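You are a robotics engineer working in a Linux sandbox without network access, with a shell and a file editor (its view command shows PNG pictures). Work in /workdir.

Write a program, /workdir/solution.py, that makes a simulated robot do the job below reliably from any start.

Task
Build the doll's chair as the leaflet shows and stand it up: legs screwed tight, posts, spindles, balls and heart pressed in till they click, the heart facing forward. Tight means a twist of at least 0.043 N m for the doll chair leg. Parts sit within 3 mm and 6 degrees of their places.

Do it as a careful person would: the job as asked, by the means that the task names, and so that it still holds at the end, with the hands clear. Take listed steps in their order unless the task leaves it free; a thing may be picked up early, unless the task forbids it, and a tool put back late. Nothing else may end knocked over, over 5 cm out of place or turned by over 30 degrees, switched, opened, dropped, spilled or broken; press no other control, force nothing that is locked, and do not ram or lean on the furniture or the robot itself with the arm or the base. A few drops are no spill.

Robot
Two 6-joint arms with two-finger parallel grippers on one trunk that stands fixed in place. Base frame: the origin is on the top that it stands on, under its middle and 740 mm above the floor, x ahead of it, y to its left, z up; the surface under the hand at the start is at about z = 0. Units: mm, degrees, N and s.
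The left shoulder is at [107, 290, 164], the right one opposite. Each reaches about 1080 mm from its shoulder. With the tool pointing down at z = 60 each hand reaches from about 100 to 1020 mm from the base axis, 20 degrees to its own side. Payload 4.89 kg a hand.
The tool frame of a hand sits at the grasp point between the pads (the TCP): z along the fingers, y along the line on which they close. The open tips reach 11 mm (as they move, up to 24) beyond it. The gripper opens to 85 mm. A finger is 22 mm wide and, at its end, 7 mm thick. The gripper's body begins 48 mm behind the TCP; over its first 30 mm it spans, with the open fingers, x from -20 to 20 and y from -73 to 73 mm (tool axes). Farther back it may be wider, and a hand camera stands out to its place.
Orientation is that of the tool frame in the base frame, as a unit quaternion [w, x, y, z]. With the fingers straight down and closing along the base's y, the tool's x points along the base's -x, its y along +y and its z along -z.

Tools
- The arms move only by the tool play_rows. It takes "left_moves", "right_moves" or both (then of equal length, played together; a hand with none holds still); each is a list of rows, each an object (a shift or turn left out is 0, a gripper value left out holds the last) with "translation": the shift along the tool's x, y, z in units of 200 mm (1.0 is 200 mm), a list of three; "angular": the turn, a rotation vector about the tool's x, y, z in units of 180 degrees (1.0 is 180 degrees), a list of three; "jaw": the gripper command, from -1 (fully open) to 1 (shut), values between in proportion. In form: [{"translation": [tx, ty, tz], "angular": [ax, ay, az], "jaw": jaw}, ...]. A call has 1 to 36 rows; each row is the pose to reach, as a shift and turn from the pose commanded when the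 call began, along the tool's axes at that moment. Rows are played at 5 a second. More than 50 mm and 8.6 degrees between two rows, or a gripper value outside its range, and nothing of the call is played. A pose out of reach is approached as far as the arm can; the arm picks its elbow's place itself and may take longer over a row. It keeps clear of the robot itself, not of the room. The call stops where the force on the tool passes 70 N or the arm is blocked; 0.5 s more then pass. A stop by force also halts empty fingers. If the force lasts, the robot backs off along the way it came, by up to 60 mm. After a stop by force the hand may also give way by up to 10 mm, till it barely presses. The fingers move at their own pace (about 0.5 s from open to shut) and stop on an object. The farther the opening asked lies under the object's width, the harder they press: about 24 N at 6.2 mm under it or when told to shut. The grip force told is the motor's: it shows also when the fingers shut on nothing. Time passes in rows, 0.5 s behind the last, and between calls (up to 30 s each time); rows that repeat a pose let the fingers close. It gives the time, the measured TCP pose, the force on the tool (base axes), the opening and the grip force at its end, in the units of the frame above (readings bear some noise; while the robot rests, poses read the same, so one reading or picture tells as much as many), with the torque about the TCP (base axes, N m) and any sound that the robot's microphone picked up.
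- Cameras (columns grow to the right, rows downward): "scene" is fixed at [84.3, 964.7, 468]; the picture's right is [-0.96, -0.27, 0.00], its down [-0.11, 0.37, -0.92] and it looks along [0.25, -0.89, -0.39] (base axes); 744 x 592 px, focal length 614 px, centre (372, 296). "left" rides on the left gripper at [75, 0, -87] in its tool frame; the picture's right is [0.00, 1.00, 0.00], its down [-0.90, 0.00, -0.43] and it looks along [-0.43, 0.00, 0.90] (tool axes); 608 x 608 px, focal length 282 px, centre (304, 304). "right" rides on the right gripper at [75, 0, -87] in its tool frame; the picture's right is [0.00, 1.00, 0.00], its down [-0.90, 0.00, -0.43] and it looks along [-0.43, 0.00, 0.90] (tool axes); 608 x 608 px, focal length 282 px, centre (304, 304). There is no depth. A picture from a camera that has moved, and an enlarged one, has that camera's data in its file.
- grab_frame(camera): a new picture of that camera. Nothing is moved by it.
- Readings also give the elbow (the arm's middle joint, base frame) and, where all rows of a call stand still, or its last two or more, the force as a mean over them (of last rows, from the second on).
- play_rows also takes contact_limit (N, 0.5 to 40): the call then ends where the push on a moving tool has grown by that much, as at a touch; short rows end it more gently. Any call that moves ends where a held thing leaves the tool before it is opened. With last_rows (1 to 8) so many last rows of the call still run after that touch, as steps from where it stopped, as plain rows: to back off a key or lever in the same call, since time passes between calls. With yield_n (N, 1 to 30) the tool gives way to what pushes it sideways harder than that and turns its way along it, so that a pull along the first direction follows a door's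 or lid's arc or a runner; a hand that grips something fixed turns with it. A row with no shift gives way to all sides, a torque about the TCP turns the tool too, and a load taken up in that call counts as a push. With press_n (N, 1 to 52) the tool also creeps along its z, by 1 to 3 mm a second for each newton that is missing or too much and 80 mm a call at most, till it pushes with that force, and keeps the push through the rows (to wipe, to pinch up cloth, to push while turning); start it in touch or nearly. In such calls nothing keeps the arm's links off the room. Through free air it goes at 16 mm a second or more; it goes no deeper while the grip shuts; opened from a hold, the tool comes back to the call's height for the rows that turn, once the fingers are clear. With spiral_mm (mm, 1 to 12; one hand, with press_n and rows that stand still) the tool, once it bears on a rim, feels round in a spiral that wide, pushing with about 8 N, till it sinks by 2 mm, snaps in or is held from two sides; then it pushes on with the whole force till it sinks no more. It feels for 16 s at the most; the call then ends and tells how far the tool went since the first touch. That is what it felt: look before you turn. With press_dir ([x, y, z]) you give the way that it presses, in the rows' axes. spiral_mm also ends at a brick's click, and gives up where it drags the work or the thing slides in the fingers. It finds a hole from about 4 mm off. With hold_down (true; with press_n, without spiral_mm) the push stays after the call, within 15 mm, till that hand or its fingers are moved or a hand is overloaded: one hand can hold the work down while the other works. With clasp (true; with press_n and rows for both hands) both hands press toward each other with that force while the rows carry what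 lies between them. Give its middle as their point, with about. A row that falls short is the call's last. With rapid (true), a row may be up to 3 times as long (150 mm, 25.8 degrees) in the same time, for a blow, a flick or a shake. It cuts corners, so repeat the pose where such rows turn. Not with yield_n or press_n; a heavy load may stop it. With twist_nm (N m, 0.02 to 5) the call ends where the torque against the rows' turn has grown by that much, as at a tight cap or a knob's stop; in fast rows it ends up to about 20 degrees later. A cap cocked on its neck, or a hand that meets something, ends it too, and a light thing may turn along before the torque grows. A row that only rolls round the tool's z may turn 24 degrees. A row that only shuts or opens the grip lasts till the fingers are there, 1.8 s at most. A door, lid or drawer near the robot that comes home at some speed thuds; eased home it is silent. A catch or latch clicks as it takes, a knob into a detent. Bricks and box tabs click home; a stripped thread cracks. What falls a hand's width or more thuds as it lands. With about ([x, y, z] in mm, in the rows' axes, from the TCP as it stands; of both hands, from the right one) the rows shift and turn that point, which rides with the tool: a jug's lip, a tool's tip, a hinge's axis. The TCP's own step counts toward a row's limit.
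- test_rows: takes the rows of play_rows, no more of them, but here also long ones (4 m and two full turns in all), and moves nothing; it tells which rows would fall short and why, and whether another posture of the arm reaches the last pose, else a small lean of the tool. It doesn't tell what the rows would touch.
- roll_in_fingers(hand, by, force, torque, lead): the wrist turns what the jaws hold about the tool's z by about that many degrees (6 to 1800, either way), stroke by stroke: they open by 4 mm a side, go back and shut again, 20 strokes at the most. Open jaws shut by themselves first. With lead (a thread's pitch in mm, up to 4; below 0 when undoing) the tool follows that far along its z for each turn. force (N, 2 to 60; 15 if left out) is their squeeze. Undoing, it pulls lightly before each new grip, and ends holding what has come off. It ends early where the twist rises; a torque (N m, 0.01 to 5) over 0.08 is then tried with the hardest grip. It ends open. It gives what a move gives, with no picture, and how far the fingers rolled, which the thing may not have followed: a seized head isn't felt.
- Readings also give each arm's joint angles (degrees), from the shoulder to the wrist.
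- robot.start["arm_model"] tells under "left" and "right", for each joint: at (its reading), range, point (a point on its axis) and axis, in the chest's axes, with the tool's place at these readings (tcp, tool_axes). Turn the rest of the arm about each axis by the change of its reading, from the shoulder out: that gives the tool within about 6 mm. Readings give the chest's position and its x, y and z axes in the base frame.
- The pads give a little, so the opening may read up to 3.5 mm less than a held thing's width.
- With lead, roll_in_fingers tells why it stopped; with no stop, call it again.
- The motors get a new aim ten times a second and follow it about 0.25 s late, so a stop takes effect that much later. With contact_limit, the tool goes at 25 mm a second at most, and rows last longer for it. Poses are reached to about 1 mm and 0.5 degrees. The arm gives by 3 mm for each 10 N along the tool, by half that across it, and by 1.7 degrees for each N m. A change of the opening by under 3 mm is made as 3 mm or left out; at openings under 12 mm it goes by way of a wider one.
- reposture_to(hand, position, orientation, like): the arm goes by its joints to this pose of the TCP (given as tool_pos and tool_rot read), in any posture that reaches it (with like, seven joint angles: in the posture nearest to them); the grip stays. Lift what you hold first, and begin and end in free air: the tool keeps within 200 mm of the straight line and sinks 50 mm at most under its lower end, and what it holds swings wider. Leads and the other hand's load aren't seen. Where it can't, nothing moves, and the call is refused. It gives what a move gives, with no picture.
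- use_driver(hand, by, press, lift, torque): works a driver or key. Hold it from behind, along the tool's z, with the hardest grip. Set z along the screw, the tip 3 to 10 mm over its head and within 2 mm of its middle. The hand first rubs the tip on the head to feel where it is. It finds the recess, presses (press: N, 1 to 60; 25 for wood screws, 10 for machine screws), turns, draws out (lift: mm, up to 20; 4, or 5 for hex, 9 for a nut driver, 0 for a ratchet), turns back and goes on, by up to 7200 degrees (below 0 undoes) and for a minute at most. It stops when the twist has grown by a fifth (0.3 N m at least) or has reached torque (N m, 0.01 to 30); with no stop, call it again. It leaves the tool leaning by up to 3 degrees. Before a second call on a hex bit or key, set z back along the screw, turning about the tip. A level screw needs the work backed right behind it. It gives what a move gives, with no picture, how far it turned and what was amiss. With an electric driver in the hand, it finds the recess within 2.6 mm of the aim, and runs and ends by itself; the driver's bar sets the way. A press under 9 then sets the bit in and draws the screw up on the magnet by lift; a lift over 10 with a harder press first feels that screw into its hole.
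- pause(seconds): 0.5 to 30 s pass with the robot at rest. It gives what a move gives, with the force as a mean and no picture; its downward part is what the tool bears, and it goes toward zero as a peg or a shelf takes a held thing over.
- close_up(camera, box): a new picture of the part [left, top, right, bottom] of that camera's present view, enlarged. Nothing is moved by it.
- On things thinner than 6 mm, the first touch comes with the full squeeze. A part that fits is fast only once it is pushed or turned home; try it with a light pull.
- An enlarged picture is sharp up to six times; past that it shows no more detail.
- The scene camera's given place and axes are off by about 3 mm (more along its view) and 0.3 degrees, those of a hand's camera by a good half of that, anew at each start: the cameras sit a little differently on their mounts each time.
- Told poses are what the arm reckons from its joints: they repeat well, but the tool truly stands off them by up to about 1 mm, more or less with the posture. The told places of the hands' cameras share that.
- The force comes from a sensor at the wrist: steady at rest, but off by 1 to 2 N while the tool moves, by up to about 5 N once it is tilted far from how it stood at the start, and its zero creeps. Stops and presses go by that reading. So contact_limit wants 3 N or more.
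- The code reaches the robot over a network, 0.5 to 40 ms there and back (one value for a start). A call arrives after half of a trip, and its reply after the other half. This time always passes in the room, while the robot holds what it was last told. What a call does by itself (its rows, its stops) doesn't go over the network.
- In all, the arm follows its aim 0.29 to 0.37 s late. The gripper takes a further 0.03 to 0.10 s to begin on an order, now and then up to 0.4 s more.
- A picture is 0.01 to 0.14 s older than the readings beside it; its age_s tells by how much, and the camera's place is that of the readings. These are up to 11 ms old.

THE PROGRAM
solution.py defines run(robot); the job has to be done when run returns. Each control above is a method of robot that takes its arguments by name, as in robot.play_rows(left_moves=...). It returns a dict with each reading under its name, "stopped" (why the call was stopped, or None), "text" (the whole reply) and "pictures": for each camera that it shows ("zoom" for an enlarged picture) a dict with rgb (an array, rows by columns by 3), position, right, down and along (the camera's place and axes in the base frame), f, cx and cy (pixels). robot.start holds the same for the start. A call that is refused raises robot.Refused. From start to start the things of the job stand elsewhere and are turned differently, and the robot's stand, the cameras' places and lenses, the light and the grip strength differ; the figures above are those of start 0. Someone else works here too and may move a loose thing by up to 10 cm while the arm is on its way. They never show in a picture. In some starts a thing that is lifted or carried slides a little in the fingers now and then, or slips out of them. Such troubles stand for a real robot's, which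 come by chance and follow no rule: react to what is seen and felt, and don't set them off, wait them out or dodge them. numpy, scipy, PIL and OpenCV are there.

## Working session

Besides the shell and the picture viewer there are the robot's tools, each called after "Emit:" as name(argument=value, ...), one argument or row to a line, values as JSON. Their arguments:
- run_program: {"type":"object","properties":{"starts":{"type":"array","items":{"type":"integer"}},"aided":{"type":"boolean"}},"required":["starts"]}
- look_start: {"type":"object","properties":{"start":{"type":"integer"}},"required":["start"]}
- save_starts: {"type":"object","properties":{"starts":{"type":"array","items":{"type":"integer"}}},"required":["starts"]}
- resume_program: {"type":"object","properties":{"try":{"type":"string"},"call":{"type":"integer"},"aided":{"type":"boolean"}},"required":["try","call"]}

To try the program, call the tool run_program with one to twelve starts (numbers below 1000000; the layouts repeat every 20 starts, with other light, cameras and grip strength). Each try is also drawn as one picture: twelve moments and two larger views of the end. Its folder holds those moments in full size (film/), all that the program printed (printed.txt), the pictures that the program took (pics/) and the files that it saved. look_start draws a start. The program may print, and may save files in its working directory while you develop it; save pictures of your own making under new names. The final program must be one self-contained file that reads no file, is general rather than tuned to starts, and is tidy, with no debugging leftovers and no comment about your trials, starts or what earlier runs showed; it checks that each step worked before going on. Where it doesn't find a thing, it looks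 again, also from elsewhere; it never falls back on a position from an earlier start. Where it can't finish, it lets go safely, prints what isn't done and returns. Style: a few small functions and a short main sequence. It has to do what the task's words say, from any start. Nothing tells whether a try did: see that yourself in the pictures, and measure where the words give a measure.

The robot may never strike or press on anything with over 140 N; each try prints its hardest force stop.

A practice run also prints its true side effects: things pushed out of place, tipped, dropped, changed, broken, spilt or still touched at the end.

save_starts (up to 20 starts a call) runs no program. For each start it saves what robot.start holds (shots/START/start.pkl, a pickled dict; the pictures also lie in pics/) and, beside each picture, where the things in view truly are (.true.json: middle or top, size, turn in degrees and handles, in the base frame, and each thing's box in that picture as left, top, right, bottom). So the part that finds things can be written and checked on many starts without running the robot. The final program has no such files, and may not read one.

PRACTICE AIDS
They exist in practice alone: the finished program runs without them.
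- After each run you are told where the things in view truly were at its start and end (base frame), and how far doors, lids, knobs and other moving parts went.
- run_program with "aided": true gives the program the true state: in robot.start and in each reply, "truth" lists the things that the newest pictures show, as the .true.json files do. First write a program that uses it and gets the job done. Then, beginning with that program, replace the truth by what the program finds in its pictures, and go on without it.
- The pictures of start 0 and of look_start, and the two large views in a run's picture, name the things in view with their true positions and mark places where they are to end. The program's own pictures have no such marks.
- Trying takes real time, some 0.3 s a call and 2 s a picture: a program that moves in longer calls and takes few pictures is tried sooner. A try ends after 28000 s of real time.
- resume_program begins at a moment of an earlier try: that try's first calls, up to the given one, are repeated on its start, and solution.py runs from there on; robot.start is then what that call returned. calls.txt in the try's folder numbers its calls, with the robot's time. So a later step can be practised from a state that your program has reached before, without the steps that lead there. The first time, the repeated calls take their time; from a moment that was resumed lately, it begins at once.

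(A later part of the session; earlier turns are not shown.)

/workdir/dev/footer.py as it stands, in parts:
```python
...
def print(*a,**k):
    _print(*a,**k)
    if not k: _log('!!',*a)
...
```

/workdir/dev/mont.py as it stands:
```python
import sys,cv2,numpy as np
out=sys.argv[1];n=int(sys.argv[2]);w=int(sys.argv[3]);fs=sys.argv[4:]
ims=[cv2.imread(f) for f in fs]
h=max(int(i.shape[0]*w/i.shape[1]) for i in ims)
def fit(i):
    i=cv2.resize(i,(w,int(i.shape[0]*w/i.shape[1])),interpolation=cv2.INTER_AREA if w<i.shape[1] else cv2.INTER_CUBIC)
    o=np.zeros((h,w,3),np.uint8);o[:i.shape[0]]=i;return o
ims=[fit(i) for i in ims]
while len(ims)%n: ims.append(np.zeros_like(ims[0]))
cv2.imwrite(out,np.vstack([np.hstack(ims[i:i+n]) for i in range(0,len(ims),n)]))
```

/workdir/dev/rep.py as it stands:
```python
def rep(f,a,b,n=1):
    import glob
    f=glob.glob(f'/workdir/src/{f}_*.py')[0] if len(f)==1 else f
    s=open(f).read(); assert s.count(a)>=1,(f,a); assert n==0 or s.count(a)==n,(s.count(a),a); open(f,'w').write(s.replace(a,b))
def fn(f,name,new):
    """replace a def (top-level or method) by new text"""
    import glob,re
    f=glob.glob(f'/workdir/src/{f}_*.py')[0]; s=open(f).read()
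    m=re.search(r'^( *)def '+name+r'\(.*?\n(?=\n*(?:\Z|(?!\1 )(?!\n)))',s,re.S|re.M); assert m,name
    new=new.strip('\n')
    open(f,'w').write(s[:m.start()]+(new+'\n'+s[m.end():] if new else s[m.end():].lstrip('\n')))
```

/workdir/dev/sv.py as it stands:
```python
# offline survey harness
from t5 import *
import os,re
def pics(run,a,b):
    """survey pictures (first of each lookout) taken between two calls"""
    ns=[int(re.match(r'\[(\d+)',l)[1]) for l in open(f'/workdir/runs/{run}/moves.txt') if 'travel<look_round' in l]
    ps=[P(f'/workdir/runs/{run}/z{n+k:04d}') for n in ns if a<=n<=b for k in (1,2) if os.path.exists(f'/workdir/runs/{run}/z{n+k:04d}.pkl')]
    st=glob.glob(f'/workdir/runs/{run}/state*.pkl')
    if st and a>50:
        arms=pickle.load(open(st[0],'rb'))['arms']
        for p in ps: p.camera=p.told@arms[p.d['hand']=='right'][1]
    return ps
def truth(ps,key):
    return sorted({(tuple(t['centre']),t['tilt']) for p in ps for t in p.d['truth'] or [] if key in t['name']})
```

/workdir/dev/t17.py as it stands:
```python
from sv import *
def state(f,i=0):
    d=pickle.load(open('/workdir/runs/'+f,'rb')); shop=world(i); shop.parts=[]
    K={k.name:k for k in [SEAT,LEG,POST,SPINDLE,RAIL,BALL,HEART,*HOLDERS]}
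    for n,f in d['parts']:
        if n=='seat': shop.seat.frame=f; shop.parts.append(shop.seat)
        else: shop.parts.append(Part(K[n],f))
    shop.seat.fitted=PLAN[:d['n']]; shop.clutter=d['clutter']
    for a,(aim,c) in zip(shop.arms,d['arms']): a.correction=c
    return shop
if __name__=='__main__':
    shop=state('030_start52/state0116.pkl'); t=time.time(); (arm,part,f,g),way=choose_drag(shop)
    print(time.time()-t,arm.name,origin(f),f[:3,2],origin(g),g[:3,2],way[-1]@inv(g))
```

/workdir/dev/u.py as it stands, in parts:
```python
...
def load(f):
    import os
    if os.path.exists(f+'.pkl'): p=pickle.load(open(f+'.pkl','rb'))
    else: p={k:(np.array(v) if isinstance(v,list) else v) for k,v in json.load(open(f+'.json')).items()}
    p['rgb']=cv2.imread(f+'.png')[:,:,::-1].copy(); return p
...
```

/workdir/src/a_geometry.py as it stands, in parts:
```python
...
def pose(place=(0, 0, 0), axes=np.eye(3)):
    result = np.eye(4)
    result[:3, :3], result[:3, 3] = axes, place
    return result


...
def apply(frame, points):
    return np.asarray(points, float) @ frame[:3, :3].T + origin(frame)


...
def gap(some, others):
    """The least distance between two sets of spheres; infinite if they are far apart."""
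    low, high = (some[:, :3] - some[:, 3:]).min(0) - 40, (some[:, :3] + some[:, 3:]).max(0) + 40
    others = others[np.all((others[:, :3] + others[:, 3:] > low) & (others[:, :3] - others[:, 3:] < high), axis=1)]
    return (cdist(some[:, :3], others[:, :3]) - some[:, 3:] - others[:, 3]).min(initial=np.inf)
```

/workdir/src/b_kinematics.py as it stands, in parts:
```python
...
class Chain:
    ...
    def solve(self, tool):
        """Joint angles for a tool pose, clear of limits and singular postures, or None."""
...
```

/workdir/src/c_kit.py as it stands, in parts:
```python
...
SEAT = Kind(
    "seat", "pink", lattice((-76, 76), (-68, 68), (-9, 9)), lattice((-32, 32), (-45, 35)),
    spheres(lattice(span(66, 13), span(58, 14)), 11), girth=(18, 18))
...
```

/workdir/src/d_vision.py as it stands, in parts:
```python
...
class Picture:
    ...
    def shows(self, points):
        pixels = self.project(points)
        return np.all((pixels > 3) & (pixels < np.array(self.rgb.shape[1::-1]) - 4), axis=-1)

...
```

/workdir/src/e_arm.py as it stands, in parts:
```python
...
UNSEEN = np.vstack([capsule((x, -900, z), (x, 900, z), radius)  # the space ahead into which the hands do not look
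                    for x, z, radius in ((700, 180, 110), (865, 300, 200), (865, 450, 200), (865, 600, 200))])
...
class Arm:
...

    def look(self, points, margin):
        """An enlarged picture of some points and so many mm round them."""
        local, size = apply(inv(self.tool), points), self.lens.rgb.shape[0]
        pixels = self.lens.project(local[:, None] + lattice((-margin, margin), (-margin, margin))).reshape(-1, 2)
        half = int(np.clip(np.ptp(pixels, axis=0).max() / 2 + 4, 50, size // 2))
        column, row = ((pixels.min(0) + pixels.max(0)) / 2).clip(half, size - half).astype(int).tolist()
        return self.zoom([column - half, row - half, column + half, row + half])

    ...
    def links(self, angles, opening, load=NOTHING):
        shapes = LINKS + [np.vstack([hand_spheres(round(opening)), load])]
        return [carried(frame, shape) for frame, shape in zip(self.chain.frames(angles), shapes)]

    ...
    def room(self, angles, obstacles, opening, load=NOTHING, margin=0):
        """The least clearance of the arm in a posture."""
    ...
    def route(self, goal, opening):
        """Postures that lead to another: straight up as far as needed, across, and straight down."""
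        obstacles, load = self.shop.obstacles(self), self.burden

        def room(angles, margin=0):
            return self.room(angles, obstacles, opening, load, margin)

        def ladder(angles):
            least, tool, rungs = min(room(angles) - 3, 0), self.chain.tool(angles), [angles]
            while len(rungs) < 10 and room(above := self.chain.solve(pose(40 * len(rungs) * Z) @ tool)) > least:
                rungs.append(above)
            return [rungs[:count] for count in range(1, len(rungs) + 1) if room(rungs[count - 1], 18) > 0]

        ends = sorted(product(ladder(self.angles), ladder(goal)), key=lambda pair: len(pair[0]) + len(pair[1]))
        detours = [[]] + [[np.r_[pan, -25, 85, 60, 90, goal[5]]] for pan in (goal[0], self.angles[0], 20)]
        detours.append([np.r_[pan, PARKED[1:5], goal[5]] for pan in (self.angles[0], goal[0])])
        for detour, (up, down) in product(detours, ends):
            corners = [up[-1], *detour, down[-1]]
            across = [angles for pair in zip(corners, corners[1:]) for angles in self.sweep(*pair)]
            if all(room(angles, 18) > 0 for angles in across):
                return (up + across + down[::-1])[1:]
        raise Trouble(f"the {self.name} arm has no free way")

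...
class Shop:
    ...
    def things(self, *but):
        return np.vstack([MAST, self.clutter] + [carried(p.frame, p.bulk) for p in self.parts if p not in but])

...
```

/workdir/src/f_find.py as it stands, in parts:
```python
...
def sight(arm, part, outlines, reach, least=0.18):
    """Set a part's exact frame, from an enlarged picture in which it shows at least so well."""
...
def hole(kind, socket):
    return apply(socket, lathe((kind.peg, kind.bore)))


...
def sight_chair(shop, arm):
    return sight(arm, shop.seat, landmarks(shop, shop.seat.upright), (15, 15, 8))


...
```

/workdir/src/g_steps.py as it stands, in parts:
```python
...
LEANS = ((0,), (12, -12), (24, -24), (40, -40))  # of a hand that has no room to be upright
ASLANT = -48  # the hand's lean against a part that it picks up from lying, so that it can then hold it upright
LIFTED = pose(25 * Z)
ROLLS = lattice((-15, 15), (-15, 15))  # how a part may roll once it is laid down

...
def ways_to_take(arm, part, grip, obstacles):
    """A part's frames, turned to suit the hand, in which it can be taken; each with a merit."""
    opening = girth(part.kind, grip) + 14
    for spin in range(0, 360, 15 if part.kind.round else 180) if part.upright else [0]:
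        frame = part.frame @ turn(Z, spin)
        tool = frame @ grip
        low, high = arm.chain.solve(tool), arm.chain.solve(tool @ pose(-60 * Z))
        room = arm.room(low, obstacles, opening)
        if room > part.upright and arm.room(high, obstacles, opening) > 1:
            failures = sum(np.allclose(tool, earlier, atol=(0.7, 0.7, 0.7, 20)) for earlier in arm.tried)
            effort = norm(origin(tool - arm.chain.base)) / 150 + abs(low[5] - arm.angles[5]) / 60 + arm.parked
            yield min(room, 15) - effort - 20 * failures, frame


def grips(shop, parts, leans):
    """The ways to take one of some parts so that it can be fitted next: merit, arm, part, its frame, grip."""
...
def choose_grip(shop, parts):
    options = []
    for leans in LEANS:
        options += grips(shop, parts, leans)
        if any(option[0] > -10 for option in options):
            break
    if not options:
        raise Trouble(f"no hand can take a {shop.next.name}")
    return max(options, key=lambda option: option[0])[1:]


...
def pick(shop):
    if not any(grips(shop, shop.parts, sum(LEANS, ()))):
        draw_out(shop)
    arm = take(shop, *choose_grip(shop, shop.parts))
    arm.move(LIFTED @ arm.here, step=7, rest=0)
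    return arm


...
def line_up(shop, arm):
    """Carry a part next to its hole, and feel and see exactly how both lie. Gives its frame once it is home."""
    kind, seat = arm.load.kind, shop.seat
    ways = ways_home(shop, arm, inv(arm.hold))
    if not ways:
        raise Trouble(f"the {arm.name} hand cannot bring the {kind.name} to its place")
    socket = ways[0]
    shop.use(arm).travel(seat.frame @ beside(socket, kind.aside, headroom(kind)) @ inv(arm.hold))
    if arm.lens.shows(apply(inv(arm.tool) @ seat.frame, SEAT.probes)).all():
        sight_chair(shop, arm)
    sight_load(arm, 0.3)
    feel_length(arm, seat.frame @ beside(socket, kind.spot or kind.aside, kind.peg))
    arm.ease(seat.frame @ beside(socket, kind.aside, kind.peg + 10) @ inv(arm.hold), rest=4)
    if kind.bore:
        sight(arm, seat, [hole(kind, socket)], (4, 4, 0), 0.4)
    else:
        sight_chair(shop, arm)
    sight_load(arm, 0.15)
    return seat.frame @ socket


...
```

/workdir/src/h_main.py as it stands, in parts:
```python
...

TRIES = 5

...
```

```bash
cd /workdir/dev && cat > t20.py <<'EOF'
from t17 import *
shop=state('028_start77/state0338.pkl',17); d=pickle.load(open('/workdir/runs/028_start77/state0338.pkl','rb'))
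arm=shop.left; tool=d['arms'][0][0]; print(tool)
for k in range(10):
    q=arm.chain.solve(pose(40*k*Z)@tool); L=np.vstack(arm.links(q,44)); i=(L[:,0]+L[:,3]).argmax(); print(L[i],gap(L,UNSEEN),gap(L,shop.things()))
EOF
python3 t20.py
```

```text
[[ -0.77   0.    -0.64 395.85]
 [  0.64   0.    -0.77 104.03]
 [  0.    -1.     0.   109.2 ]
 [  0.     0.     0.     1.  ]]
[564.26 304.74 109.2   42.  ] -10.356142073100813 26.658159545663047
[564.26 304.74 149.2   42.  ] -12.732555134239561 20.8200838649675
[564.26 304.74 189.2   42.  ] -15.869837290049418 47.966542628339944
[564.26 304.74 229.2   42.  ] -7.5443971337988955 84.11269023359043
[564.26 304.74 269.2   42.  ] 10.491295765150483 87.68592276093742
[564.26 304.74 309.2   42.  ] 33.95175744304561 87.68592276093742
[564.26 304.74 349.2   42.  ] 61.70539960778123 87.68592276093742
[564.26 304.74 389.2   42.  ] 92.7632968119502 87.68592276093742
[564.26 304.74 429.2   42.  ] 126.05119159906678 87.68592276093742
[564.26 304.74 469.2   42.  ] 160.8758080866271 87.68592276093742
```

```bash
cd /workdir/dev && cat > e.py <<'EOF'
from rep import *
rep('e','''        def ladder(angles):
            least, tool, rungs = min(room(angles) - 3, 0),''','''        def ladder(angles, give):
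            least, tool, rungs = min(room(angles) - give, 0),''')
rep('e','''product(ladder(self.angles), ladder(goal)), key=lambda pair: len(pair[0]) + len(pair[1]))''','''product(ladder(self.angles, 15), ladder(goal, 3)), key=lambda pair: sum(map(len, pair)))''')
EOF
python3 e.py; ./mk runs/028_start77/state0338.pkl
```

```text
1664 solution.py
```

Emit:
resume_program(
  try="028_start77",
  call=338,
  aided=true,
)

```text
start 77: the program ran to its end; ended at 1307 s after 272 calls; force stops 0; side effects: none; picture: runs/037_start77/film.png
truly, at the start (base frame, mm): doll chair seat middle [359.0, 68.0, 9.0], turned 92.0 degrees; chair top rail middle [167.0, 38.0, 14.0], turned -155.0 degrees; doll chair leg middle [163.0, 279.0, 65.0], turned -77.0 degrees; doll chair leg middle [176.0, 221.0, 65.0], turned -77.0 degrees; doll chair leg middle [222.0, 293.0, 65.0], turned -77.0 degrees; doll chair leg middle [235.0, 234.0, 65.0], turned -77.0 degrees; chair back post middle [399.0, -113.0, 81.0], turned 114.0 degrees; chair back post middle [436.0, -195.0, 81.0], turned 114.0 degrees; chair spindle middle [417.0, -154.0, 79.0], turned 114.0 degrees; chair spindle middle [344.0, -113.0, 79.0], turned 114.0 degrees; chair spindle middle [363.0, -154.0, 79.0], turned 114.0 degrees; chair spindle middle [381.0, -195.0, 79.0], turned 114.0 degrees; chair spindle middle [399.0, -236.0, 79.0], turned 114.0 degrees; chair ball finial middle [202.0, 369.0, 13.0], turned -97.0 degrees; chair ball finial middle [470.0, -7.0, 13.0], turned -52.0 degrees; wooden heart middle [369.0, 176.0, 19.0], turned -157.0 degrees
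truly, at the end (base frame, mm): doll chair seat middle [321.0, 14.0, 109.0], turned 50.0 degrees; chair top rail middle [167.0, 38.0, 14.0], turned -155.0 degrees; doll chair leg middle [333.0, 75.0, 55.0], turned -129.0 degrees; doll chair leg middle [322.0, -59.0, 55.0], turned -129.0 degrees; doll chair leg middle [393.0, 25.0, 55.0], turned -135.0 degrees; doll chair leg middle [262.0, -9.0, 55.0], turned -114.0 degrees; chair back post middle [319.0, 98.0, 179.0], turned -130.0 degrees; chair back post middle [468.0, -144.0, 7.0], turned 46.0 degrees; chair spindle middle [417.0, -154.0, 79.0], turned 114.0 degrees; chair spindle middle [344.0, -113.0, 79.0], turned 114.0 degrees; chair spindle middle [363.0, -154.0, 79.0], turned 114.0 degrees; chair spindle middle [381.0, -195.0, 79.0], turned 114.0 degrees; chair spindle middle [399.0, -236.0, 79.0], turned 114.0 degrees; chair ball finial middle [202.0, 369.0, 13.0], turned -97.0 degrees; chair ball finial middle [470.0, -7.0, 13.0], turned -52.0 degrees; wooden heart middle [369.0, 176.0, 19.0], turned -157.0 degrees
Trouble: test drop.
Trouble: the fingers missed the post.
Trouble: the seat is not where it was.
Trouble: the fingers missed the post.
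Trouble: the seat is not where it was.
Stopped: 4 tries in a row failed. Not done: post, spindle, spindle, spindle, spindle, spindle, top rail, ball, ball, heart.
```

```bash
cd /workdir; grep -v 'sight chair\|sight line_up\|heard: snap\|DONE' runs/037_start77/log.txt | sed -E 's/ r=\[[^]]*\]//; s/ +/ /g; s/dyaw=0.0 //' | cut -c1-170
```

```text
[2|659] grip 0s right post [ 433.7 -194.5 10. ] lean 0
[5|672] sight take r post s=0.40 d=[-2.3 -1.9 0. ] at [ 436.4 -195.8 10. ] err=[ 0.4 -0.8 -0. ] tilt=0
[10|680] DROP at [436.9 -75.3 171.4]
[11|680] ['release', '_t'] ['heard: thud']
[11|681] !! Trouble: test drop.
[46|755] lying post [417.5 -93.4 7.5] [0.66, -0.75, -0.0] err=[1.2 1.1 0.5] tilt=91
[48|770] sight confirm r top rail s=0.82 d=[ 0. -0.3 -0. ] at [168.2 37.7 -0. ] err=[ 1.2 -0.3 -0. ] dyaw=0.3 tilt=0
[50|776] sight confirm r ball s=0.74 d=[0.9 0.4 0. ] at [202.9 368.4 0. ] err=[ 0.9 -0.6 0. ] tilt=0
[51|776] sight confirm r ball s=0.73 d=[-0.1 0. 0. ] at [202.8 368.4 0. ] err=[ 0.8 -0.6 0. ] tilt=0
[54|787] sight confirm l ball s=0.85 d=[-1.8 1.2 0. ] at [470.2 -6.8 0. ] err=[0.2 0.2 0. ] tilt=0
[55|787] sight confirm l ball s=0.83 d=[0. 0. 0.] at [470.2 -6.8 0. ] err=[0.2 0.2 0. ] tilt=0
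[57|791] sight confirm l heart s=0.75 d=[-0.6 0.3 -0. ] at [369.3 176.1 -0. ] err=[ 0.3 0.1 -0. ] dyaw=-0.0 tilt=0
[57|791] survey 127s 319 seat [322 14]; leg [195 259]; spin [ 395 -165]; spin [ 363 -155]; spin [ 382 -196]; spin [ 417 -155]; post [ 399 -114]; spin [ 344 -115]; spin [ 
[57|791] grip 0s right post [ 398.5 -113.9 10. ] lean 0
[60|801] sight take r post s=0.44 d=[-0.2 1. 0. ] at [ 399.4 -113.2 10. ] err=[ 0.4 -0.2 -0. ] tilt=0
[67|813] sight load r post s=0.42 d=[-0.5 -1.2 0. ] at [332.8 85.4 272.1] err=[ 0.9 -0.6 0.1] tilt=0
[73|824] sight load r post s=0.31 d=[-0.2 0.2 -0. ] at [333. 85.8 128.1] err=[ 0.1 -0.2 0.1] tilt=0
[78|831] in after 5 calls, off [-0.3 -0.4 5.4]
[82|836] grip 0s right post [417.5 -93.4 7.5] lean 72
[89|850] !! Trouble: the fingers missed the post.
[124|925] lying post [417.7 -92.9 7.5] [0.66, -0.75, -0.0] err=[1.4 1.6 0.5] tilt=91
[126|944] sight confirm r top rail s=0.82 d=[ 0. -0.2 -0. ] at [168.1 37.8 -0. ] err=[ 1.1 -0.2 -0. ] dyaw=0.3 tilt=0
[128|949] sight confirm r ball s=0.81 d=[0.5 0.2 0. ] at [470.5 -7.8 0. ] err=[ 0.5 -0.8 0. ] tilt=0
[129|949] sight confirm r ball s=0.79 d=[0. 0.1 0. ] at [470.5 -7.6 0. ] err=[ 0.5 -0.6 0. ] tilt=0
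[131|954] sight confirm r ball s=0.76 d=[0.8 0.5 0. ] at [202.8 368.5 0. ] err=[ 0.8 -0.5 0. ] tilt=0
[132|954] sight confirm r ball s=0.74 d=[0. 0. 0.] at [202.8 368.5 0. ] err=[ 0.8 -0.5 0. ] tilt=0
[134|959] sight confirm r heart s=0.72 d=[-0.7 -0.2 -0. ] at [369.4 175.6 -0. ] err=[ 0.4 -0.4 -0. ] dyaw=0.1 tilt=0
[134|959] survey 136s 285 seat [321 14]; leg [195 259]; spin [ 394 -164]; spin [ 362 -154]; spin [ 381 -195]; spin [ 417 -154]; spin [ 344 -113]; spin [ 399 -236]; knob [
[134|959] grip 1s left post [417.7 -92.9 7.5] lean 88
[144|986] sight load l post s=0.56 d=[-1.4 -0.5 0. ] at [247.9 -11.3 271.7] err=[-2.5 1.5 0.7] tilt=1
[149|996] !! Trouble: the seat is not where it was.
[190|1095] lying post [420. -91.9 7.5] [0.67, -0.75, -0.0] err=[0.3 0.1 0.5] tilt=91
[192|1113] sight confirm r top rail s=0.82 d=[ 0. -0.3 -0. ] at [168.2 37.7 -0. ] err=[ 1.2 -0.3 -0. ] dyaw=0.3 tilt=0
[194|1119] sight confirm r ball s=0.78 d=[0.9 0.5 0. ] at [470.9 -7.5 0. ] err=[ 0.9 -0.5 0. ] tilt=0
[195|1119] sight confirm r ball s=0.78 d=[0. 0. 0.] at [470.9 -7.5 0. ] err=[ 0.9 -0.5 0. ] tilt=0
[197|1124] sight confirm r ball s=0.81 d=[0.7 0.1 0. ] at [202.7 368.1 0. ] err=[ 0.7 -0.9 0. ] tilt=0
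[198|1124] sight confirm r ball s=0.73 d=[0. 0. 0.] at [202.8 368.1 0. ] err=[ 0.8 -0.9 0. ] tilt=0
[200|1128] sight confirm r heart s=0.73 d=[-0.3 -0.2 0. ] at [369.8 175.8 0. ] err=[ 0.8 -0.2 -0. ] tilt=0
[200|1128] survey 143s 279 seat [321 14]; leg [197 259]; spin [ 394 -164]; spin [ 362 -154]; spin [ 381 -195]; spin [ 417 -154]; spin [ 344 -113]; spin [ 399 -236]; knob 
[200|1128] grip 0s right post [420. -91.9 7.5] lean 72
[207|1142] !! Trouble: the fingers missed the post.
[242|1216] lying post [420.4 -91.7 7.5] [0.66, -0.75, -0.0] err=[0.6 0.2 0.5] tilt=91
[244|1234] sight confirm r top rail s=0.82 d=[-0.1 -0.3 -0. ] at [168.1 37.7 -0. ] err=[ 1.1 -0.3 -0. ] dyaw=0.3 tilt=0
[246|1239] sight confirm r ball s=0.77 d=[0.6 0.4 0. ] at [470.6 -7.6 0. ] err=[ 0.6 -0.6 0. ] tilt=0
[247|1239] sight confirm r ball s=0.80 d=[0.1 0. 0. ] at [470.7 -7.5 0. ] err=[ 0.7 -0.5 0. ] tilt=0
[249|1244] sight confirm r ball s=0.77 d=[0.7 0.5 0. ] at [202.7 368.5 0. ] err=[ 0.7 -0.5 0. ] tilt=0
[250|1244] sight confirm r ball s=0.73 d=[ 0. -0. 0.] at [202.7 368.4 0. ] err=[ 0.7 -0.6 0. ] tilt=0
[252|1249] sight confirm r heart s=0.71 d=[-0.5 -0.3 -0. ] at [369.6 175.5 -0. ] err=[ 0.6 -0.5 -0. ] tilt=0
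[252|1249] survey 128s 296 seat [321 14]; leg [195 259]; spin [ 395 -165]; spin [ 363 -155]; spin [ 382 -196]; spin [ 417 -155]; spin [ 344 -115]; spin [ 401 -237]; knob 
[252|1249] grip 0s left post [420.4 -91.7 7.5] lean 88
[262|1276] sight load l post s=0.53 d=[-2. -0.4 0. ] at [249.9 -11.6 272.7] err=[-1.3 0.6 -0.3] tilt=0
[267|1286] !! Trouble: the seat is not where it was.
[267|1286] !! Stopped: 4 tries in a row failed. Not done: post, spindle, spindle, spindle, spindle, spindle, top rail, ball, ball, heart.
```

```bash
cd /workdir && dev/mv 037_start77 83 90 | cut -c1-220; dev/mv 037_start77 135 149 | cut -c1-220; grep 'line_up' runs/037_start77/log.txt; cd runs/037_start77; python3 ../../dev/mont.py ../../dev/m.jpg 3 500 z0084.png z0137.png o0149.jpg o0144.jpg film/0[45]*
```

```text
[83|842.0] r travel<_t p=[512.2,-201.0,85.3] q6=50.4 F=[-0.3,0.0,0.2] T=[-0.02,-0.04,-0.01] w=25.5 g=0.1 
[85|845.1] r take<pick {6} p=[499.1,-187.3,42.0] q6=52.6 F=[-1.3,0.1,0.4] T=[-0.05,-0.14,-0.03] w=25.5 g=0.1 
[86|846.2] r touch<take {3} p=[499.2,-187.4,41.3] q6=52.5 F=[0.0,0.0,0.2] T=[-0.02,0.02,-0.01] w=25.5 g=0.0 STOP
[87|847.5] r take<pick p=[499.1,-187.4,43.3] q6=52.5 F=[-0.4,0.0,-0.3] T=[0.0,-0.02,-0.03] w=25.5 g=0.1 
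[88|848.5] r grasp<take p=[499.1,-187.3,43.3] q6=52.5 F=[-0.1,0.2,-0.2] T=[-0.04,0.02,-0.01] w=0.0 g=28.5 
[89|849.5] r grasp<take p=[499.1,-187.3,43.3] q6=52.5 F=[-0.3,0.1,0.0] T=[-0.03,0.0,-0.02] w=27.9 g=0.0 
[90|853.8] r travel<_t p=[279.9,-159.9,429.6] q6=26.9 F=[0.2,0.0,-0.8] T=[0.01,0.03,-0.02] w=27.9 g=0.1 
[135|965.2] r travel<_t p=[-10.5,-259.0,491.3] q6=115.4 F=[0.0,0.0,-0.5] T=[0.01,0.01,0.01] w=27.9 g=0.0 
[136|971.3] l travel<_t p=[501.5,-180.5,88.1] q6=-4.9 F=[0.2,-0.9,-0.6] T=[0.13,0.04,-0.01] w=25.5 g=0.0 
[138|974.4] l take<pick {6} p=[495.1,-183.7,39.9] q6=-4.9 F=[0.4,-1.1,-0.1] T=[0.16,0.06,-0.01] w=25.5 g=0.0 
[139|977.0] l touch<take {3} p=[495.4,-183.0,24.2] q6=-5.0 F=[-0.3,-0.8,0.1] T=[0.13,0.0,-0.02] w=25.5 g=0.3 STOP
[140|978.2] l take<pick p=[495.3,-183.0,25.8] q6=-5.0 F=[0.0,-1.1,-0.5] T=[0.17,0.02,-0.02] w=25.5 g=0.1 
[141|979.2] l grasp<take p=[495.3,-183.0,25.8] q6=-5.0 F=[0.1,-1.0,-0.5] T=[0.14,0.04,-0.01] w=11.6 g=34.9 
[142|980.7] l pick<fit p=[495.4,-183.0,50.7] q6=-5.0 F=[0.8,-1.1,-1.5] T=[0.16,0.13,-0.02] w=11.6 g=34.5 held err=[ 0.2 -0.1 0.1] dyaw=0.0 tilt=91
[143|986.4] l travel<_t p=[234.6,-0.5,390.3] q6=0.5 F=[-2.2,-1.5,1.5] T=[0.21,0.28,0.27] w=11.6 g=34.5 held err=[-1. 0.9 0.7] dyaw=0.0 tilt=1
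[145|988.3] l feel_length<line_up p=[239.2,0.4,278.4] q6=0.4 F=[-2.6,-2.3,1.6] T=[0.22,0.27,0.41] w=11.6 g=35.2 held err=[-1.9 1.4 -0.2] dyaw=0.0 tilt=1
[146|993.4] l touch<feel_length {3} p=[240.0,-0.1,236.7] q6=0.4 F=[-2.2,-2.6,2.2] T=[0.13,0.18,0.38] w=11.6 g=35.5 STOP held err=[-1.9 0.8 0.1] dyaw=0.0 tilt=1
[147|994.3] l feel_length<line_up p=[240.1,-0.0,241.9] q6=0.4 F=[-2.0,-2.3,1.1] T=[0.18,0.22,0.34] w=11.6 g=34.5 held err=[-2. 1. 0.2] dyaw=0.0 tilt=1
[148|995.9] l ease<line_up {6} p=[239.1,0.9,247.1] q6=0.4 F=[-2.9,-1.9,0.3] T=[0.09,0.14,0.37] w=11.6 g=34.9 held err=[-2. 0.9 0.4] dyaw=0.0 tilt=1
[72|824]  sight line_up r seat  s=0.81 d=[-0.3  0.3  0. ] r=[ 0.  0. -0.] at [321.3  13.5 109. ] err=[ 0.3 -0.5  0. ] dyaw=0.4 tilt=0
[149|996]  sight line_up l seat NONE s=0.00 d=[-5.2 -5.2  0. ] r=[0. 0. 0.] at [321.3   6.4 109. ] err=[ 0.3 -7.6  0. ] dyaw=0.1 tilt=0
[267|1286]  sight line_up l seat NONE s=0.00 d=[-5.3 -5.2  0. ] r=[ 0.  0. -0.] at [321.9   6.4 109. ] err=[ 0.9 -7.6  0. ] dyaw=0.2 tilt=0
```

View /workdir/dev/m.jpg

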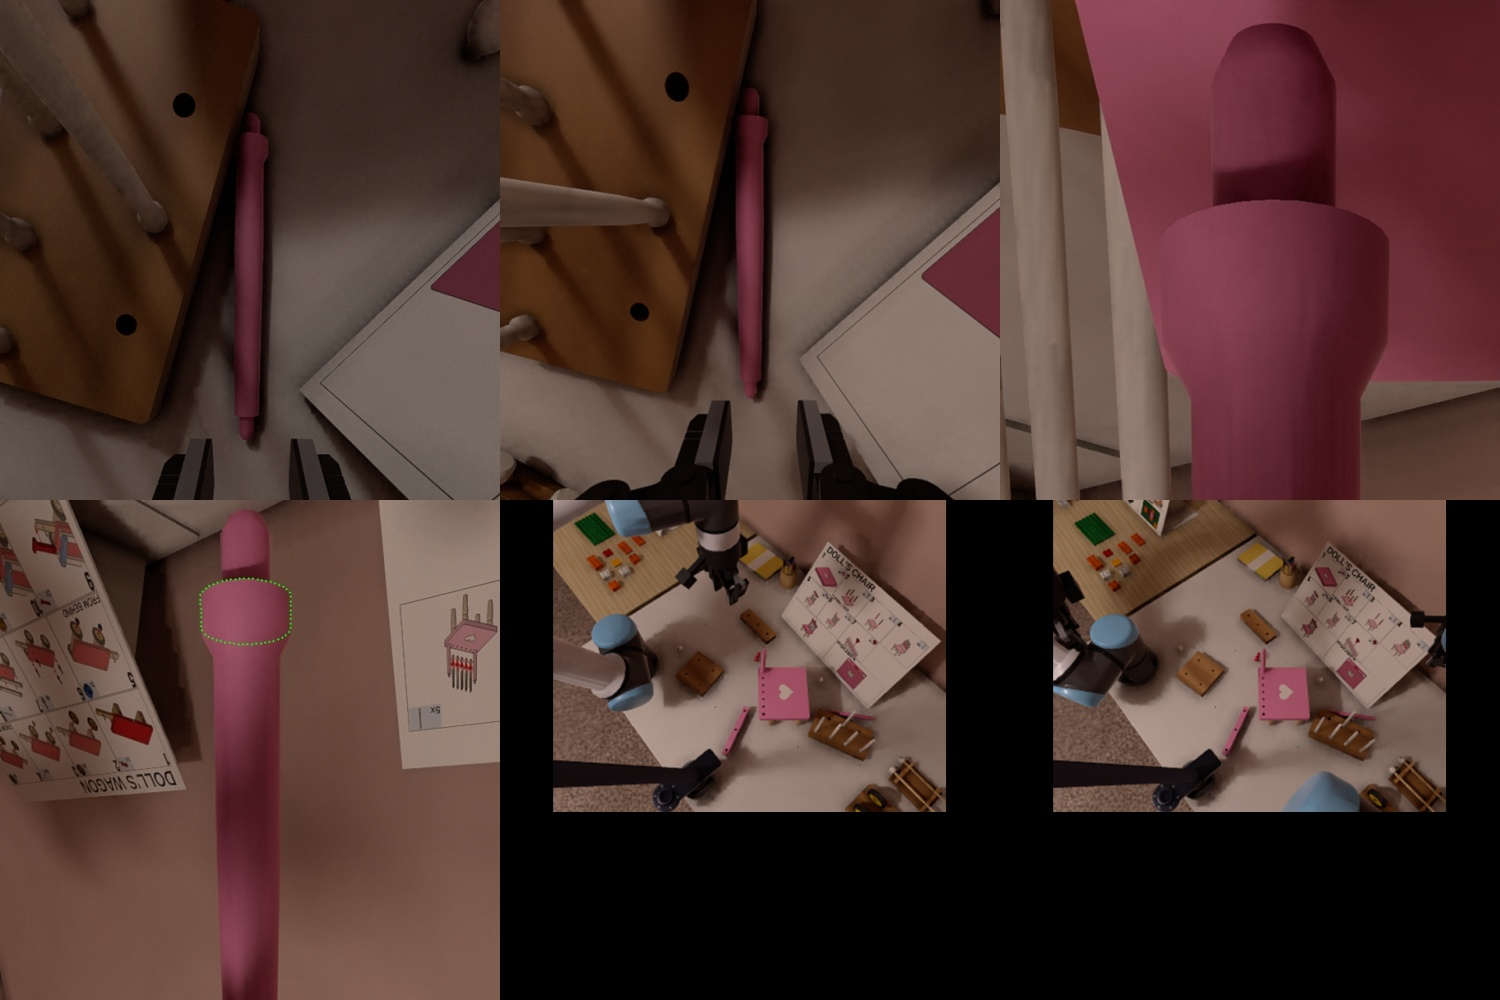

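```bash
cd /workdir/dev && cat > e.py <<'EOF'
from rep import *
rep('e','''    def look(self, points, margin):''','''    def sees(self, frame, points):
        return self.lens.shows(apply(inv(self.tool) @ frame, points)).all()

    def look(self, points, margin):''')
rep('g','''    if arm.lens.shows(apply(inv(arm.tool) @ seat.frame, SEAT.probes)).all():''','''    if arm.sees(seat.frame, SEAT.probes):''')
rep('g','''    if kind.bore:
        sight(arm, seat, [hole(kind, socket)], (4, 4, 0), 0.4)
    else:
        sight_chair(shop, arm)
''','''    if not kind.bore:
        sight_chair(shop, arm)
    elif arm.sees(seat.frame, hole(kind, socket)):
        sight(arm, seat, [hole(kind, socket)], (4, 4, 0), 0.4)
''')
rep('g','effort - 20 * failures','effort - 30 * failures')
rep('g','''    if not any(grips(shop, shop.parts, sum(LEANS, ()))):''','''    if not any(merit > FAIR or part.upright for merit, _, part, *_ in grips(shop, shop.parts, sum(LEANS, ()))):''')
rep('g','option[0] > -10 for','option[0] > FAIR for')
rep('g','''LIFTED = pose(25 * Z)
''','''FAIR = -12  # a grip of less merit has failed before
LIFTED = pose(25 * Z)
''')
rep('h','TRIES = 5','TRIES = 7')
EOF
python3 e.py; ./mk runs/028_start77/state0338.pkl
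cat > sh <<'EOF'
#!/bin/bash
# short log
grep -v 'sight chair\|heard: snap\|sight \(take\|load\|line_up\|confirm\) . [a-z ]*  s=0.[3-9].*err=\[ *-\?[01]\.[0-9]* *-\?[01]\.[0-9]* *-\?[01]\.[0-9 ]*\] dyaw=-\?[01]\.[0-9] tilt=[01]$' /workdir/runs/$1/log.txt | sed -E 's/ r=\[[^]]*\]//; s/ +/ /g; s/dyaw=0.0 //' | cut -c1-${2:-170} | awk '/ grip .*lean 0$| in after [0-9] calls|DONE/{ if(/DONE/) printf "%s D%s ", $1,$3; next} {print}'; echo
EOF
chmod +x sh
```

```text
1668 solution.py
```

Emit:
resume_program(
  try="028_start77",
  call=338,
  aided=true,
)

```text
start 77: the program ran to its end; ended at 1890 s after 582 calls; force stops 0; side effects: none; picture: runs/038_start77/film.png
truly, at the start (base frame, mm): doll chair seat middle [359.0, 68.0, 9.0], turned 92.0 degrees; chair top rail middle [167.0, 38.0, 14.0], turned -155.0 degrees; doll chair leg middle [163.0, 279.0, 65.0], turned -77.0 degrees; doll chair leg middle [176.0, 221.0, 65.0], turned -77.0 degrees; doll chair leg middle [222.0, 293.0, 65.0], turned -77.0 degrees; doll chair leg middle [235.0, 234.0, 65.0], turned -77.0 degrees; chair back post middle [399.0, -113.0, 81.0], turned 114.0 degrees; chair back post middle [436.0, -195.0, 81.0], turned 114.0 degrees; chair spindle middle [417.0, -154.0, 79.0], turned 114.0 degrees; chair spindle middle [344.0, -113.0, 79.0], turned 114.0 degrees; chair spindle middle [363.0, -154.0, 79.0], turned 114.0 degrees; chair spindle middle [381.0, -195.0, 79.0], turned 114.0 degrees; chair spindle middle [399.0, -236.0, 79.0], turned 114.0 degrees; chair ball finial middle [202.0, 369.0, 13.0], turned -97.0 degrees; chair ball finial middle [470.0, -7.0, 13.0], turned -52.0 degrees; wooden heart middle [369.0, 176.0, 19.0], turned -157.0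 degrees
truly, at the end (base frame, mm): doll chair seat middle [319.0, 16.0, 109.0], turned 52.0 degrees; chair top rail middle [275.0, 50.0, 252.0], turned -128.0 degrees; doll chair leg middle [329.0, 78.0, 55.0], turned -127.0 degrees; doll chair leg middle [323.0, -57.0, 55.0], turned -128.0 degrees; doll chair leg middle [391.0, 30.0, 55.0], turned -133.0 degrees; doll chair leg middle [261.0, -9.0, 55.0], turned -113.0 degrees; chair back post middle [315.0, 100.0, 179.0], turned -127.0 degrees; chair back post middle [237.0, 1.0, 179.0], turned 121.0 degrees; chair spindle middle [263.0, 34.0, 177.0], turned 142.0 degrees; chair spindle middle [302.0, 83.0, 177.0], turned 141.0 degrees; chair spindle middle [289.0, 67.0, 177.0], turned -159.0 degrees; chair spindle middle [276.0, 50.0, 177.0], turned -158.0 degrees; chair spindle middle [250.0, 17.0, 177.0], turned -158.0 degrees; chair ball finial middle [236.0, 0.0, 271.0], turned -165.0 degrees; chair ball finial middle [440.0, 2.0, 8.0], turned -88.0 degrees; wooden heart middle [369.0, 176.0, 19.0], turned -157.0 degrees
Trouble: test drop.
Trouble: the right arm has no free way.
Trouble: the right arm has no free way.
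Trouble: the post did not click.
Trouble: test drop.
Trouble: the fingers missed the ball.
Trouble: the left hand met something on its way.
Trouble: no hand can get at a ball.
Trouble: the fingers missed the ball.
Stopped: 4 tries in a row failed. Not done: ball, heart.
```

```bash
cd /workdir; dev/sh 038_start77
```

```text
[2|659] D4 [10|681] DROP at [437. -75.2 172.9]
[11|681] ['release', '_t'] ['heard: thud']
[11|682] !! Trouble: test drop.
[45|753] lying post [466.8 72.4 7.5] [-0.17, -0.98, 0.0] err=[-0.6 -1.5 0.5] tilt=91
[57|808] survey 169s 299 seat [322 14]; leg [195 259]; spin [ 394 -165]; spin [ 362 -155]; spin [ 381 -196]; spin [ 417 -154]; post [ 398 -113]; spin [ 343 -114]; spin [ 
[73|843] sight load r post s=0.28 d=[0.2 0.2 0. ] at [333.2 86.1 127.7] err=[ 0.2 0.2 -0.3] tilt=0
[83|857] D5 [83|857] grip 0s right post [466.8 72.4 7.5] lean 72
[90|873] !! Trouble: the right arm has no free way.
[125|951] survey 124s 242 post [-122 -246]; seat [319 15]; leg [195 259]; spin [ 395 -166]; spin [ 382 -197]; spin [ 344 -115]; spin [ 400 -238]; spin [ 418 -156]; spin [
[126|956] !! Trouble: the right arm has no free way.
[164|1040] lying post [442.3 -66.2 7.5] [0.16, 0.99, -0.0] err=[-0.1 -0.2 0.5] tilt=91
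[176|1090] survey 145s 254 seat [319 14]; leg [195 259]; spin [ 395 -166]; spin [ 363 -156]; spin [ 382 -197]; spin [ 418 -156]; spin [ 344 -115]; spin [ 400 -238]; knob 
[176|1090] grip 0s left post [442.3 -66.2 7.5] lean 48
[203|1138] !! Trouble: the post did not click.
[240|1223] survey 97s 322 post [236 4]; seat [319 16]; leg [195 259]; spin [ 394 -164]; spin [ 362 -154]; spin [ 381 -195]; spin [ 417 -154]; spin [ 344 -113]; spin [ 399
[250|1239] D6 [274|1280] D7 [297|1319] D8 [320|1360] D9 [343|1400] D10 [368|1442] D11 [392|1492] D12 [399|1504] DROP at [450.4 3.7 93.9]
[400|1504] ['release', '_t'] ['heard: thud']
[400|1505] !! Trouble: test drop.
[431|1574] sight confirm r ball s=0.37 d=[0.6 2.4 0. ] at [438.6 0.4 0. ] err=[-1.4 -0.6 5. ] tilt=79
[432|1574] sight confirm r ball s=0.42 d=[-1.7 -0.8 0. ] at [436.8 -0.4 0. ] err=[-3.2 -1.4 5. ] tilt=79
[434|1578] survey 81s 314 seat [320 16]; leg [195 259]; spin [ 394 -164]; knob [456 271]; ball [202 369]; ball [437 0]; hear [369 175]
[457|1620] D13 [457|1620] grip 0s right ball [436.8 -0.4 0. ] lean 12
[459|1624] sight take r ball s=0.29 d=[-6.3 -0. 0. ] at [440. -5.8 0. ] err=[-0. -6.8 5. ] tilt=79
[463|1631] !! Trouble: the fingers missed the ball.
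[490|1691] sight confirm l ball s=0.40 d=[-2.5 0.8 0. ] at [437.5 0.8 0. ] err=[-4.5 -0.2 5. ] tilt=79
[491|1691] sight confirm l ball s=0.44 d=[-0.1 -0.1 0. ] at [437.4 0.7 0. ] err=[-4.6 -0.3 5. ] tilt=79
[493|1695] survey 69s 312 seat [320 16]; leg [195 259]; spin [ 394 -164]; knob [456 271]; ball [437 1]; hear [369 176]
[493|1695] grip 0s left ball [437.4 0.7 0. ] lean 12
[495|1701] sight take l ball s=0.37 d=[-7. -0.2 0. ] at [441.1 -5.3 0. ] err=[-0.9 -6.3 5. ] tilt=79
[502|1712] sight load l ball NONE s=0.27 d=[-2.3 0.4 0. ] at [319.1 107. 315.9] err=[-8. -4. 3.9] tilt=70
[508|1722] sight load l ball s=0.23 d=[-5.7 -0.9 0. ] at [319.7 103.6 275.6] err=[-9.4 -7.4 9.6] tilt=70
[509|1724] !! Trouble: the left hand met something on its way.
[541|1800] sight confirm l ball s=0.42 d=[0.5 1.2 0. ] at [436.5 5.2 0. ] err=[-2.5 -0.8 5. ] tilt=79
[542|1800] sight confirm l ball s=0.43 d=[-0.2 0. -0.6] at [453.6 7.6 3.8] err=[ 2.4 -0.1 -0.2] tilt=79
[542|1800] lying ball [453.6 7.6 3.8] [-0.94, -0.13, 0.31] err=[ 2.4 -0.1 -0.2] tilt=79
[544|1804] survey 69s 311 seat [319 16]; leg [197 259]; spin [ 393 -163]; knob [456 271]; ball [454 8]; hear [369 176]
[544|1804] !! Trouble: no hand can get at a ball.
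[572|1866] sight confirm l ball s=0.42 d=[0.3 1. 0. ] at [436.3 5. 0. ] err=[-2.7 -1. 5. ] tilt=79
[573|1866] sight confirm l ball s=0.44 d=[0. 0. 0.] at [436.3 5.1 0. ] err=[-2.7 -0.9 5. ] tilt=79
[575|1870] survey 70s 279 seat [319 16]; leg [195 259]; spin [ 395 -162]; knob [456 271]; ball [436 5]; hear [369 176]
[575|1870] grip 0s left ball [436.3 5.1 0. ] lean 12
[577|1877] sight take l ball s=0.20 d=[-5.6 -0.6 0. ] at [441.6 7.1 0. ] err=[2.6 1.1 5. ] tilt=79
[581|1884] !! Trouble: the fingers missed the ball.
[581|1884] !! Stopped: 4 tries in a row failed. Not done: ball, heart.
```

```bash
cd /workdir && dev/mv 038_start77 185 203 | sed -E 's/T=\[[^]]*\] //; s/q6=[^ ]* //' | cut -c1-200; cd runs/038_start77; python3 ../../dev/mont.py ../../dev/m.jpg 4 400 o0431.jpg o0459.jpg o0490.jpg o0495.jpg o0502.jpg o0508.jpg o0541.jpg o0577.jpg
```

```text
[187|1114.0] l feel_length<line_up p=[231.7,-3.7,296.0] F=[-2.2,-0.6,-1.0] w=11.2 g=34.7 held err=[-0.7 0.7 -0.4] dyaw=0.0 tilt=0
[188|1119.3] l touch<feel_length {3} p=[231.9,-4.3,253.0] F=[-1.2,-0.7,0.4] w=11.2 g=35.0 STOP held err=[-0.5 0.1 -0.4] dyaw=0.0 tilt=0
[189|1120.1] l feel_length<line_up p=[232.0,-4.2,258.1] F=[-1.5,-0.7,-0.2] w=11.2 g=34.8 held err=[-0.4 0.2 0.1] dyaw=0.0 tilt=1
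[190|1122.0] l ease<line_up {6} p=[231.5,-3.4,262.9] F=[-1.7,-0.3,-0.9] w=11.2 g=35.2 held err=[-0.9 -0. -0.1] dyaw=0.0 tilt=1
[193|1124.2] l ease<feel_in {6} p=[218.2,7.8,255.8] F=[-1.3,-1.3,-0.8] w=11.2 g=35.1 held err=[-2.2 0. -0.2] dyaw=0.0 tilt=1
[194|1125.4] l settle<feel_in p=[218.1,7.8,255.8] F=[-1.5,-1.2,-0.9] w=11.2 g=35.0 held err=[-2.3 0. -0.2] dyaw=0.0 tilt=1
[195|1126.7] l settle<feel_in p=[216.8,7.9,255.7] F=[-0.7,-0.6,-1.1] w=11.2 g=35.3 held err=[-1.6 0.1 -0.3] dyaw=0.0 tilt=1
[196|1128.1] l touch<feel_in {3} p=[216.8,8.3,248.4] F=[-1.5,-1.1,-0.1] w=11.2 g=35.4 held err=[-1.6 0.5 0.4] dyaw=0.0 tilt=1
[197|1129.5] l press<press_home {12} p=[216.7,7.9,241.6] F=[-2.9,-0.1,9.9] w=11.2 g=34.1 held err=[ 0.8 -1.1 -0.2] dyaw=0.0 tilt=3
[198|1131.0] l press<press_home {17} p=[216.6,7.8,240.8] F=[-2.5,0.8,14.6] w=11.2 g=34.5 held err=[ 2.2 -1.4 -0.9] dyaw=0.0 tilt=4
[199|1132.4] l press<press_home {21} p=[216.2,7.8,236.8] F=[-1.8,0.3,14.7] w=11.2 g=35.1 held err=[ 1.8 -1.4 -4.9] dyaw=0.0 tilt=4
[200|1133.8] l press<press_home {26} p=[216.6,8.4,230.1] F=[-3.0,0.9,18.3] w=11.6 g=35.0 held err=[ 3.3 -0.8 -11.6] dyaw=0.0 tilt=4
[201|1135.3] l press<fit {1} p=[216.8,7.8,231.8] F=[-0.8,-0.6,2.9] w=11.6 g=35.1 held err=[ 0.7 -0.2 -12.1] dyaw=0.0 tilt=2
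[202|1136.3] l release<let_go p=[217.3,8.4,230.8] F=[-1.5,-0.5,-0.9] w=21.1 g=0.1 
[203|1137.5] l let_go<fit p=[177.0,16.8,267.5] F=[-1.1,-0.6,-0.5] w=21.1 g=0.0 
```

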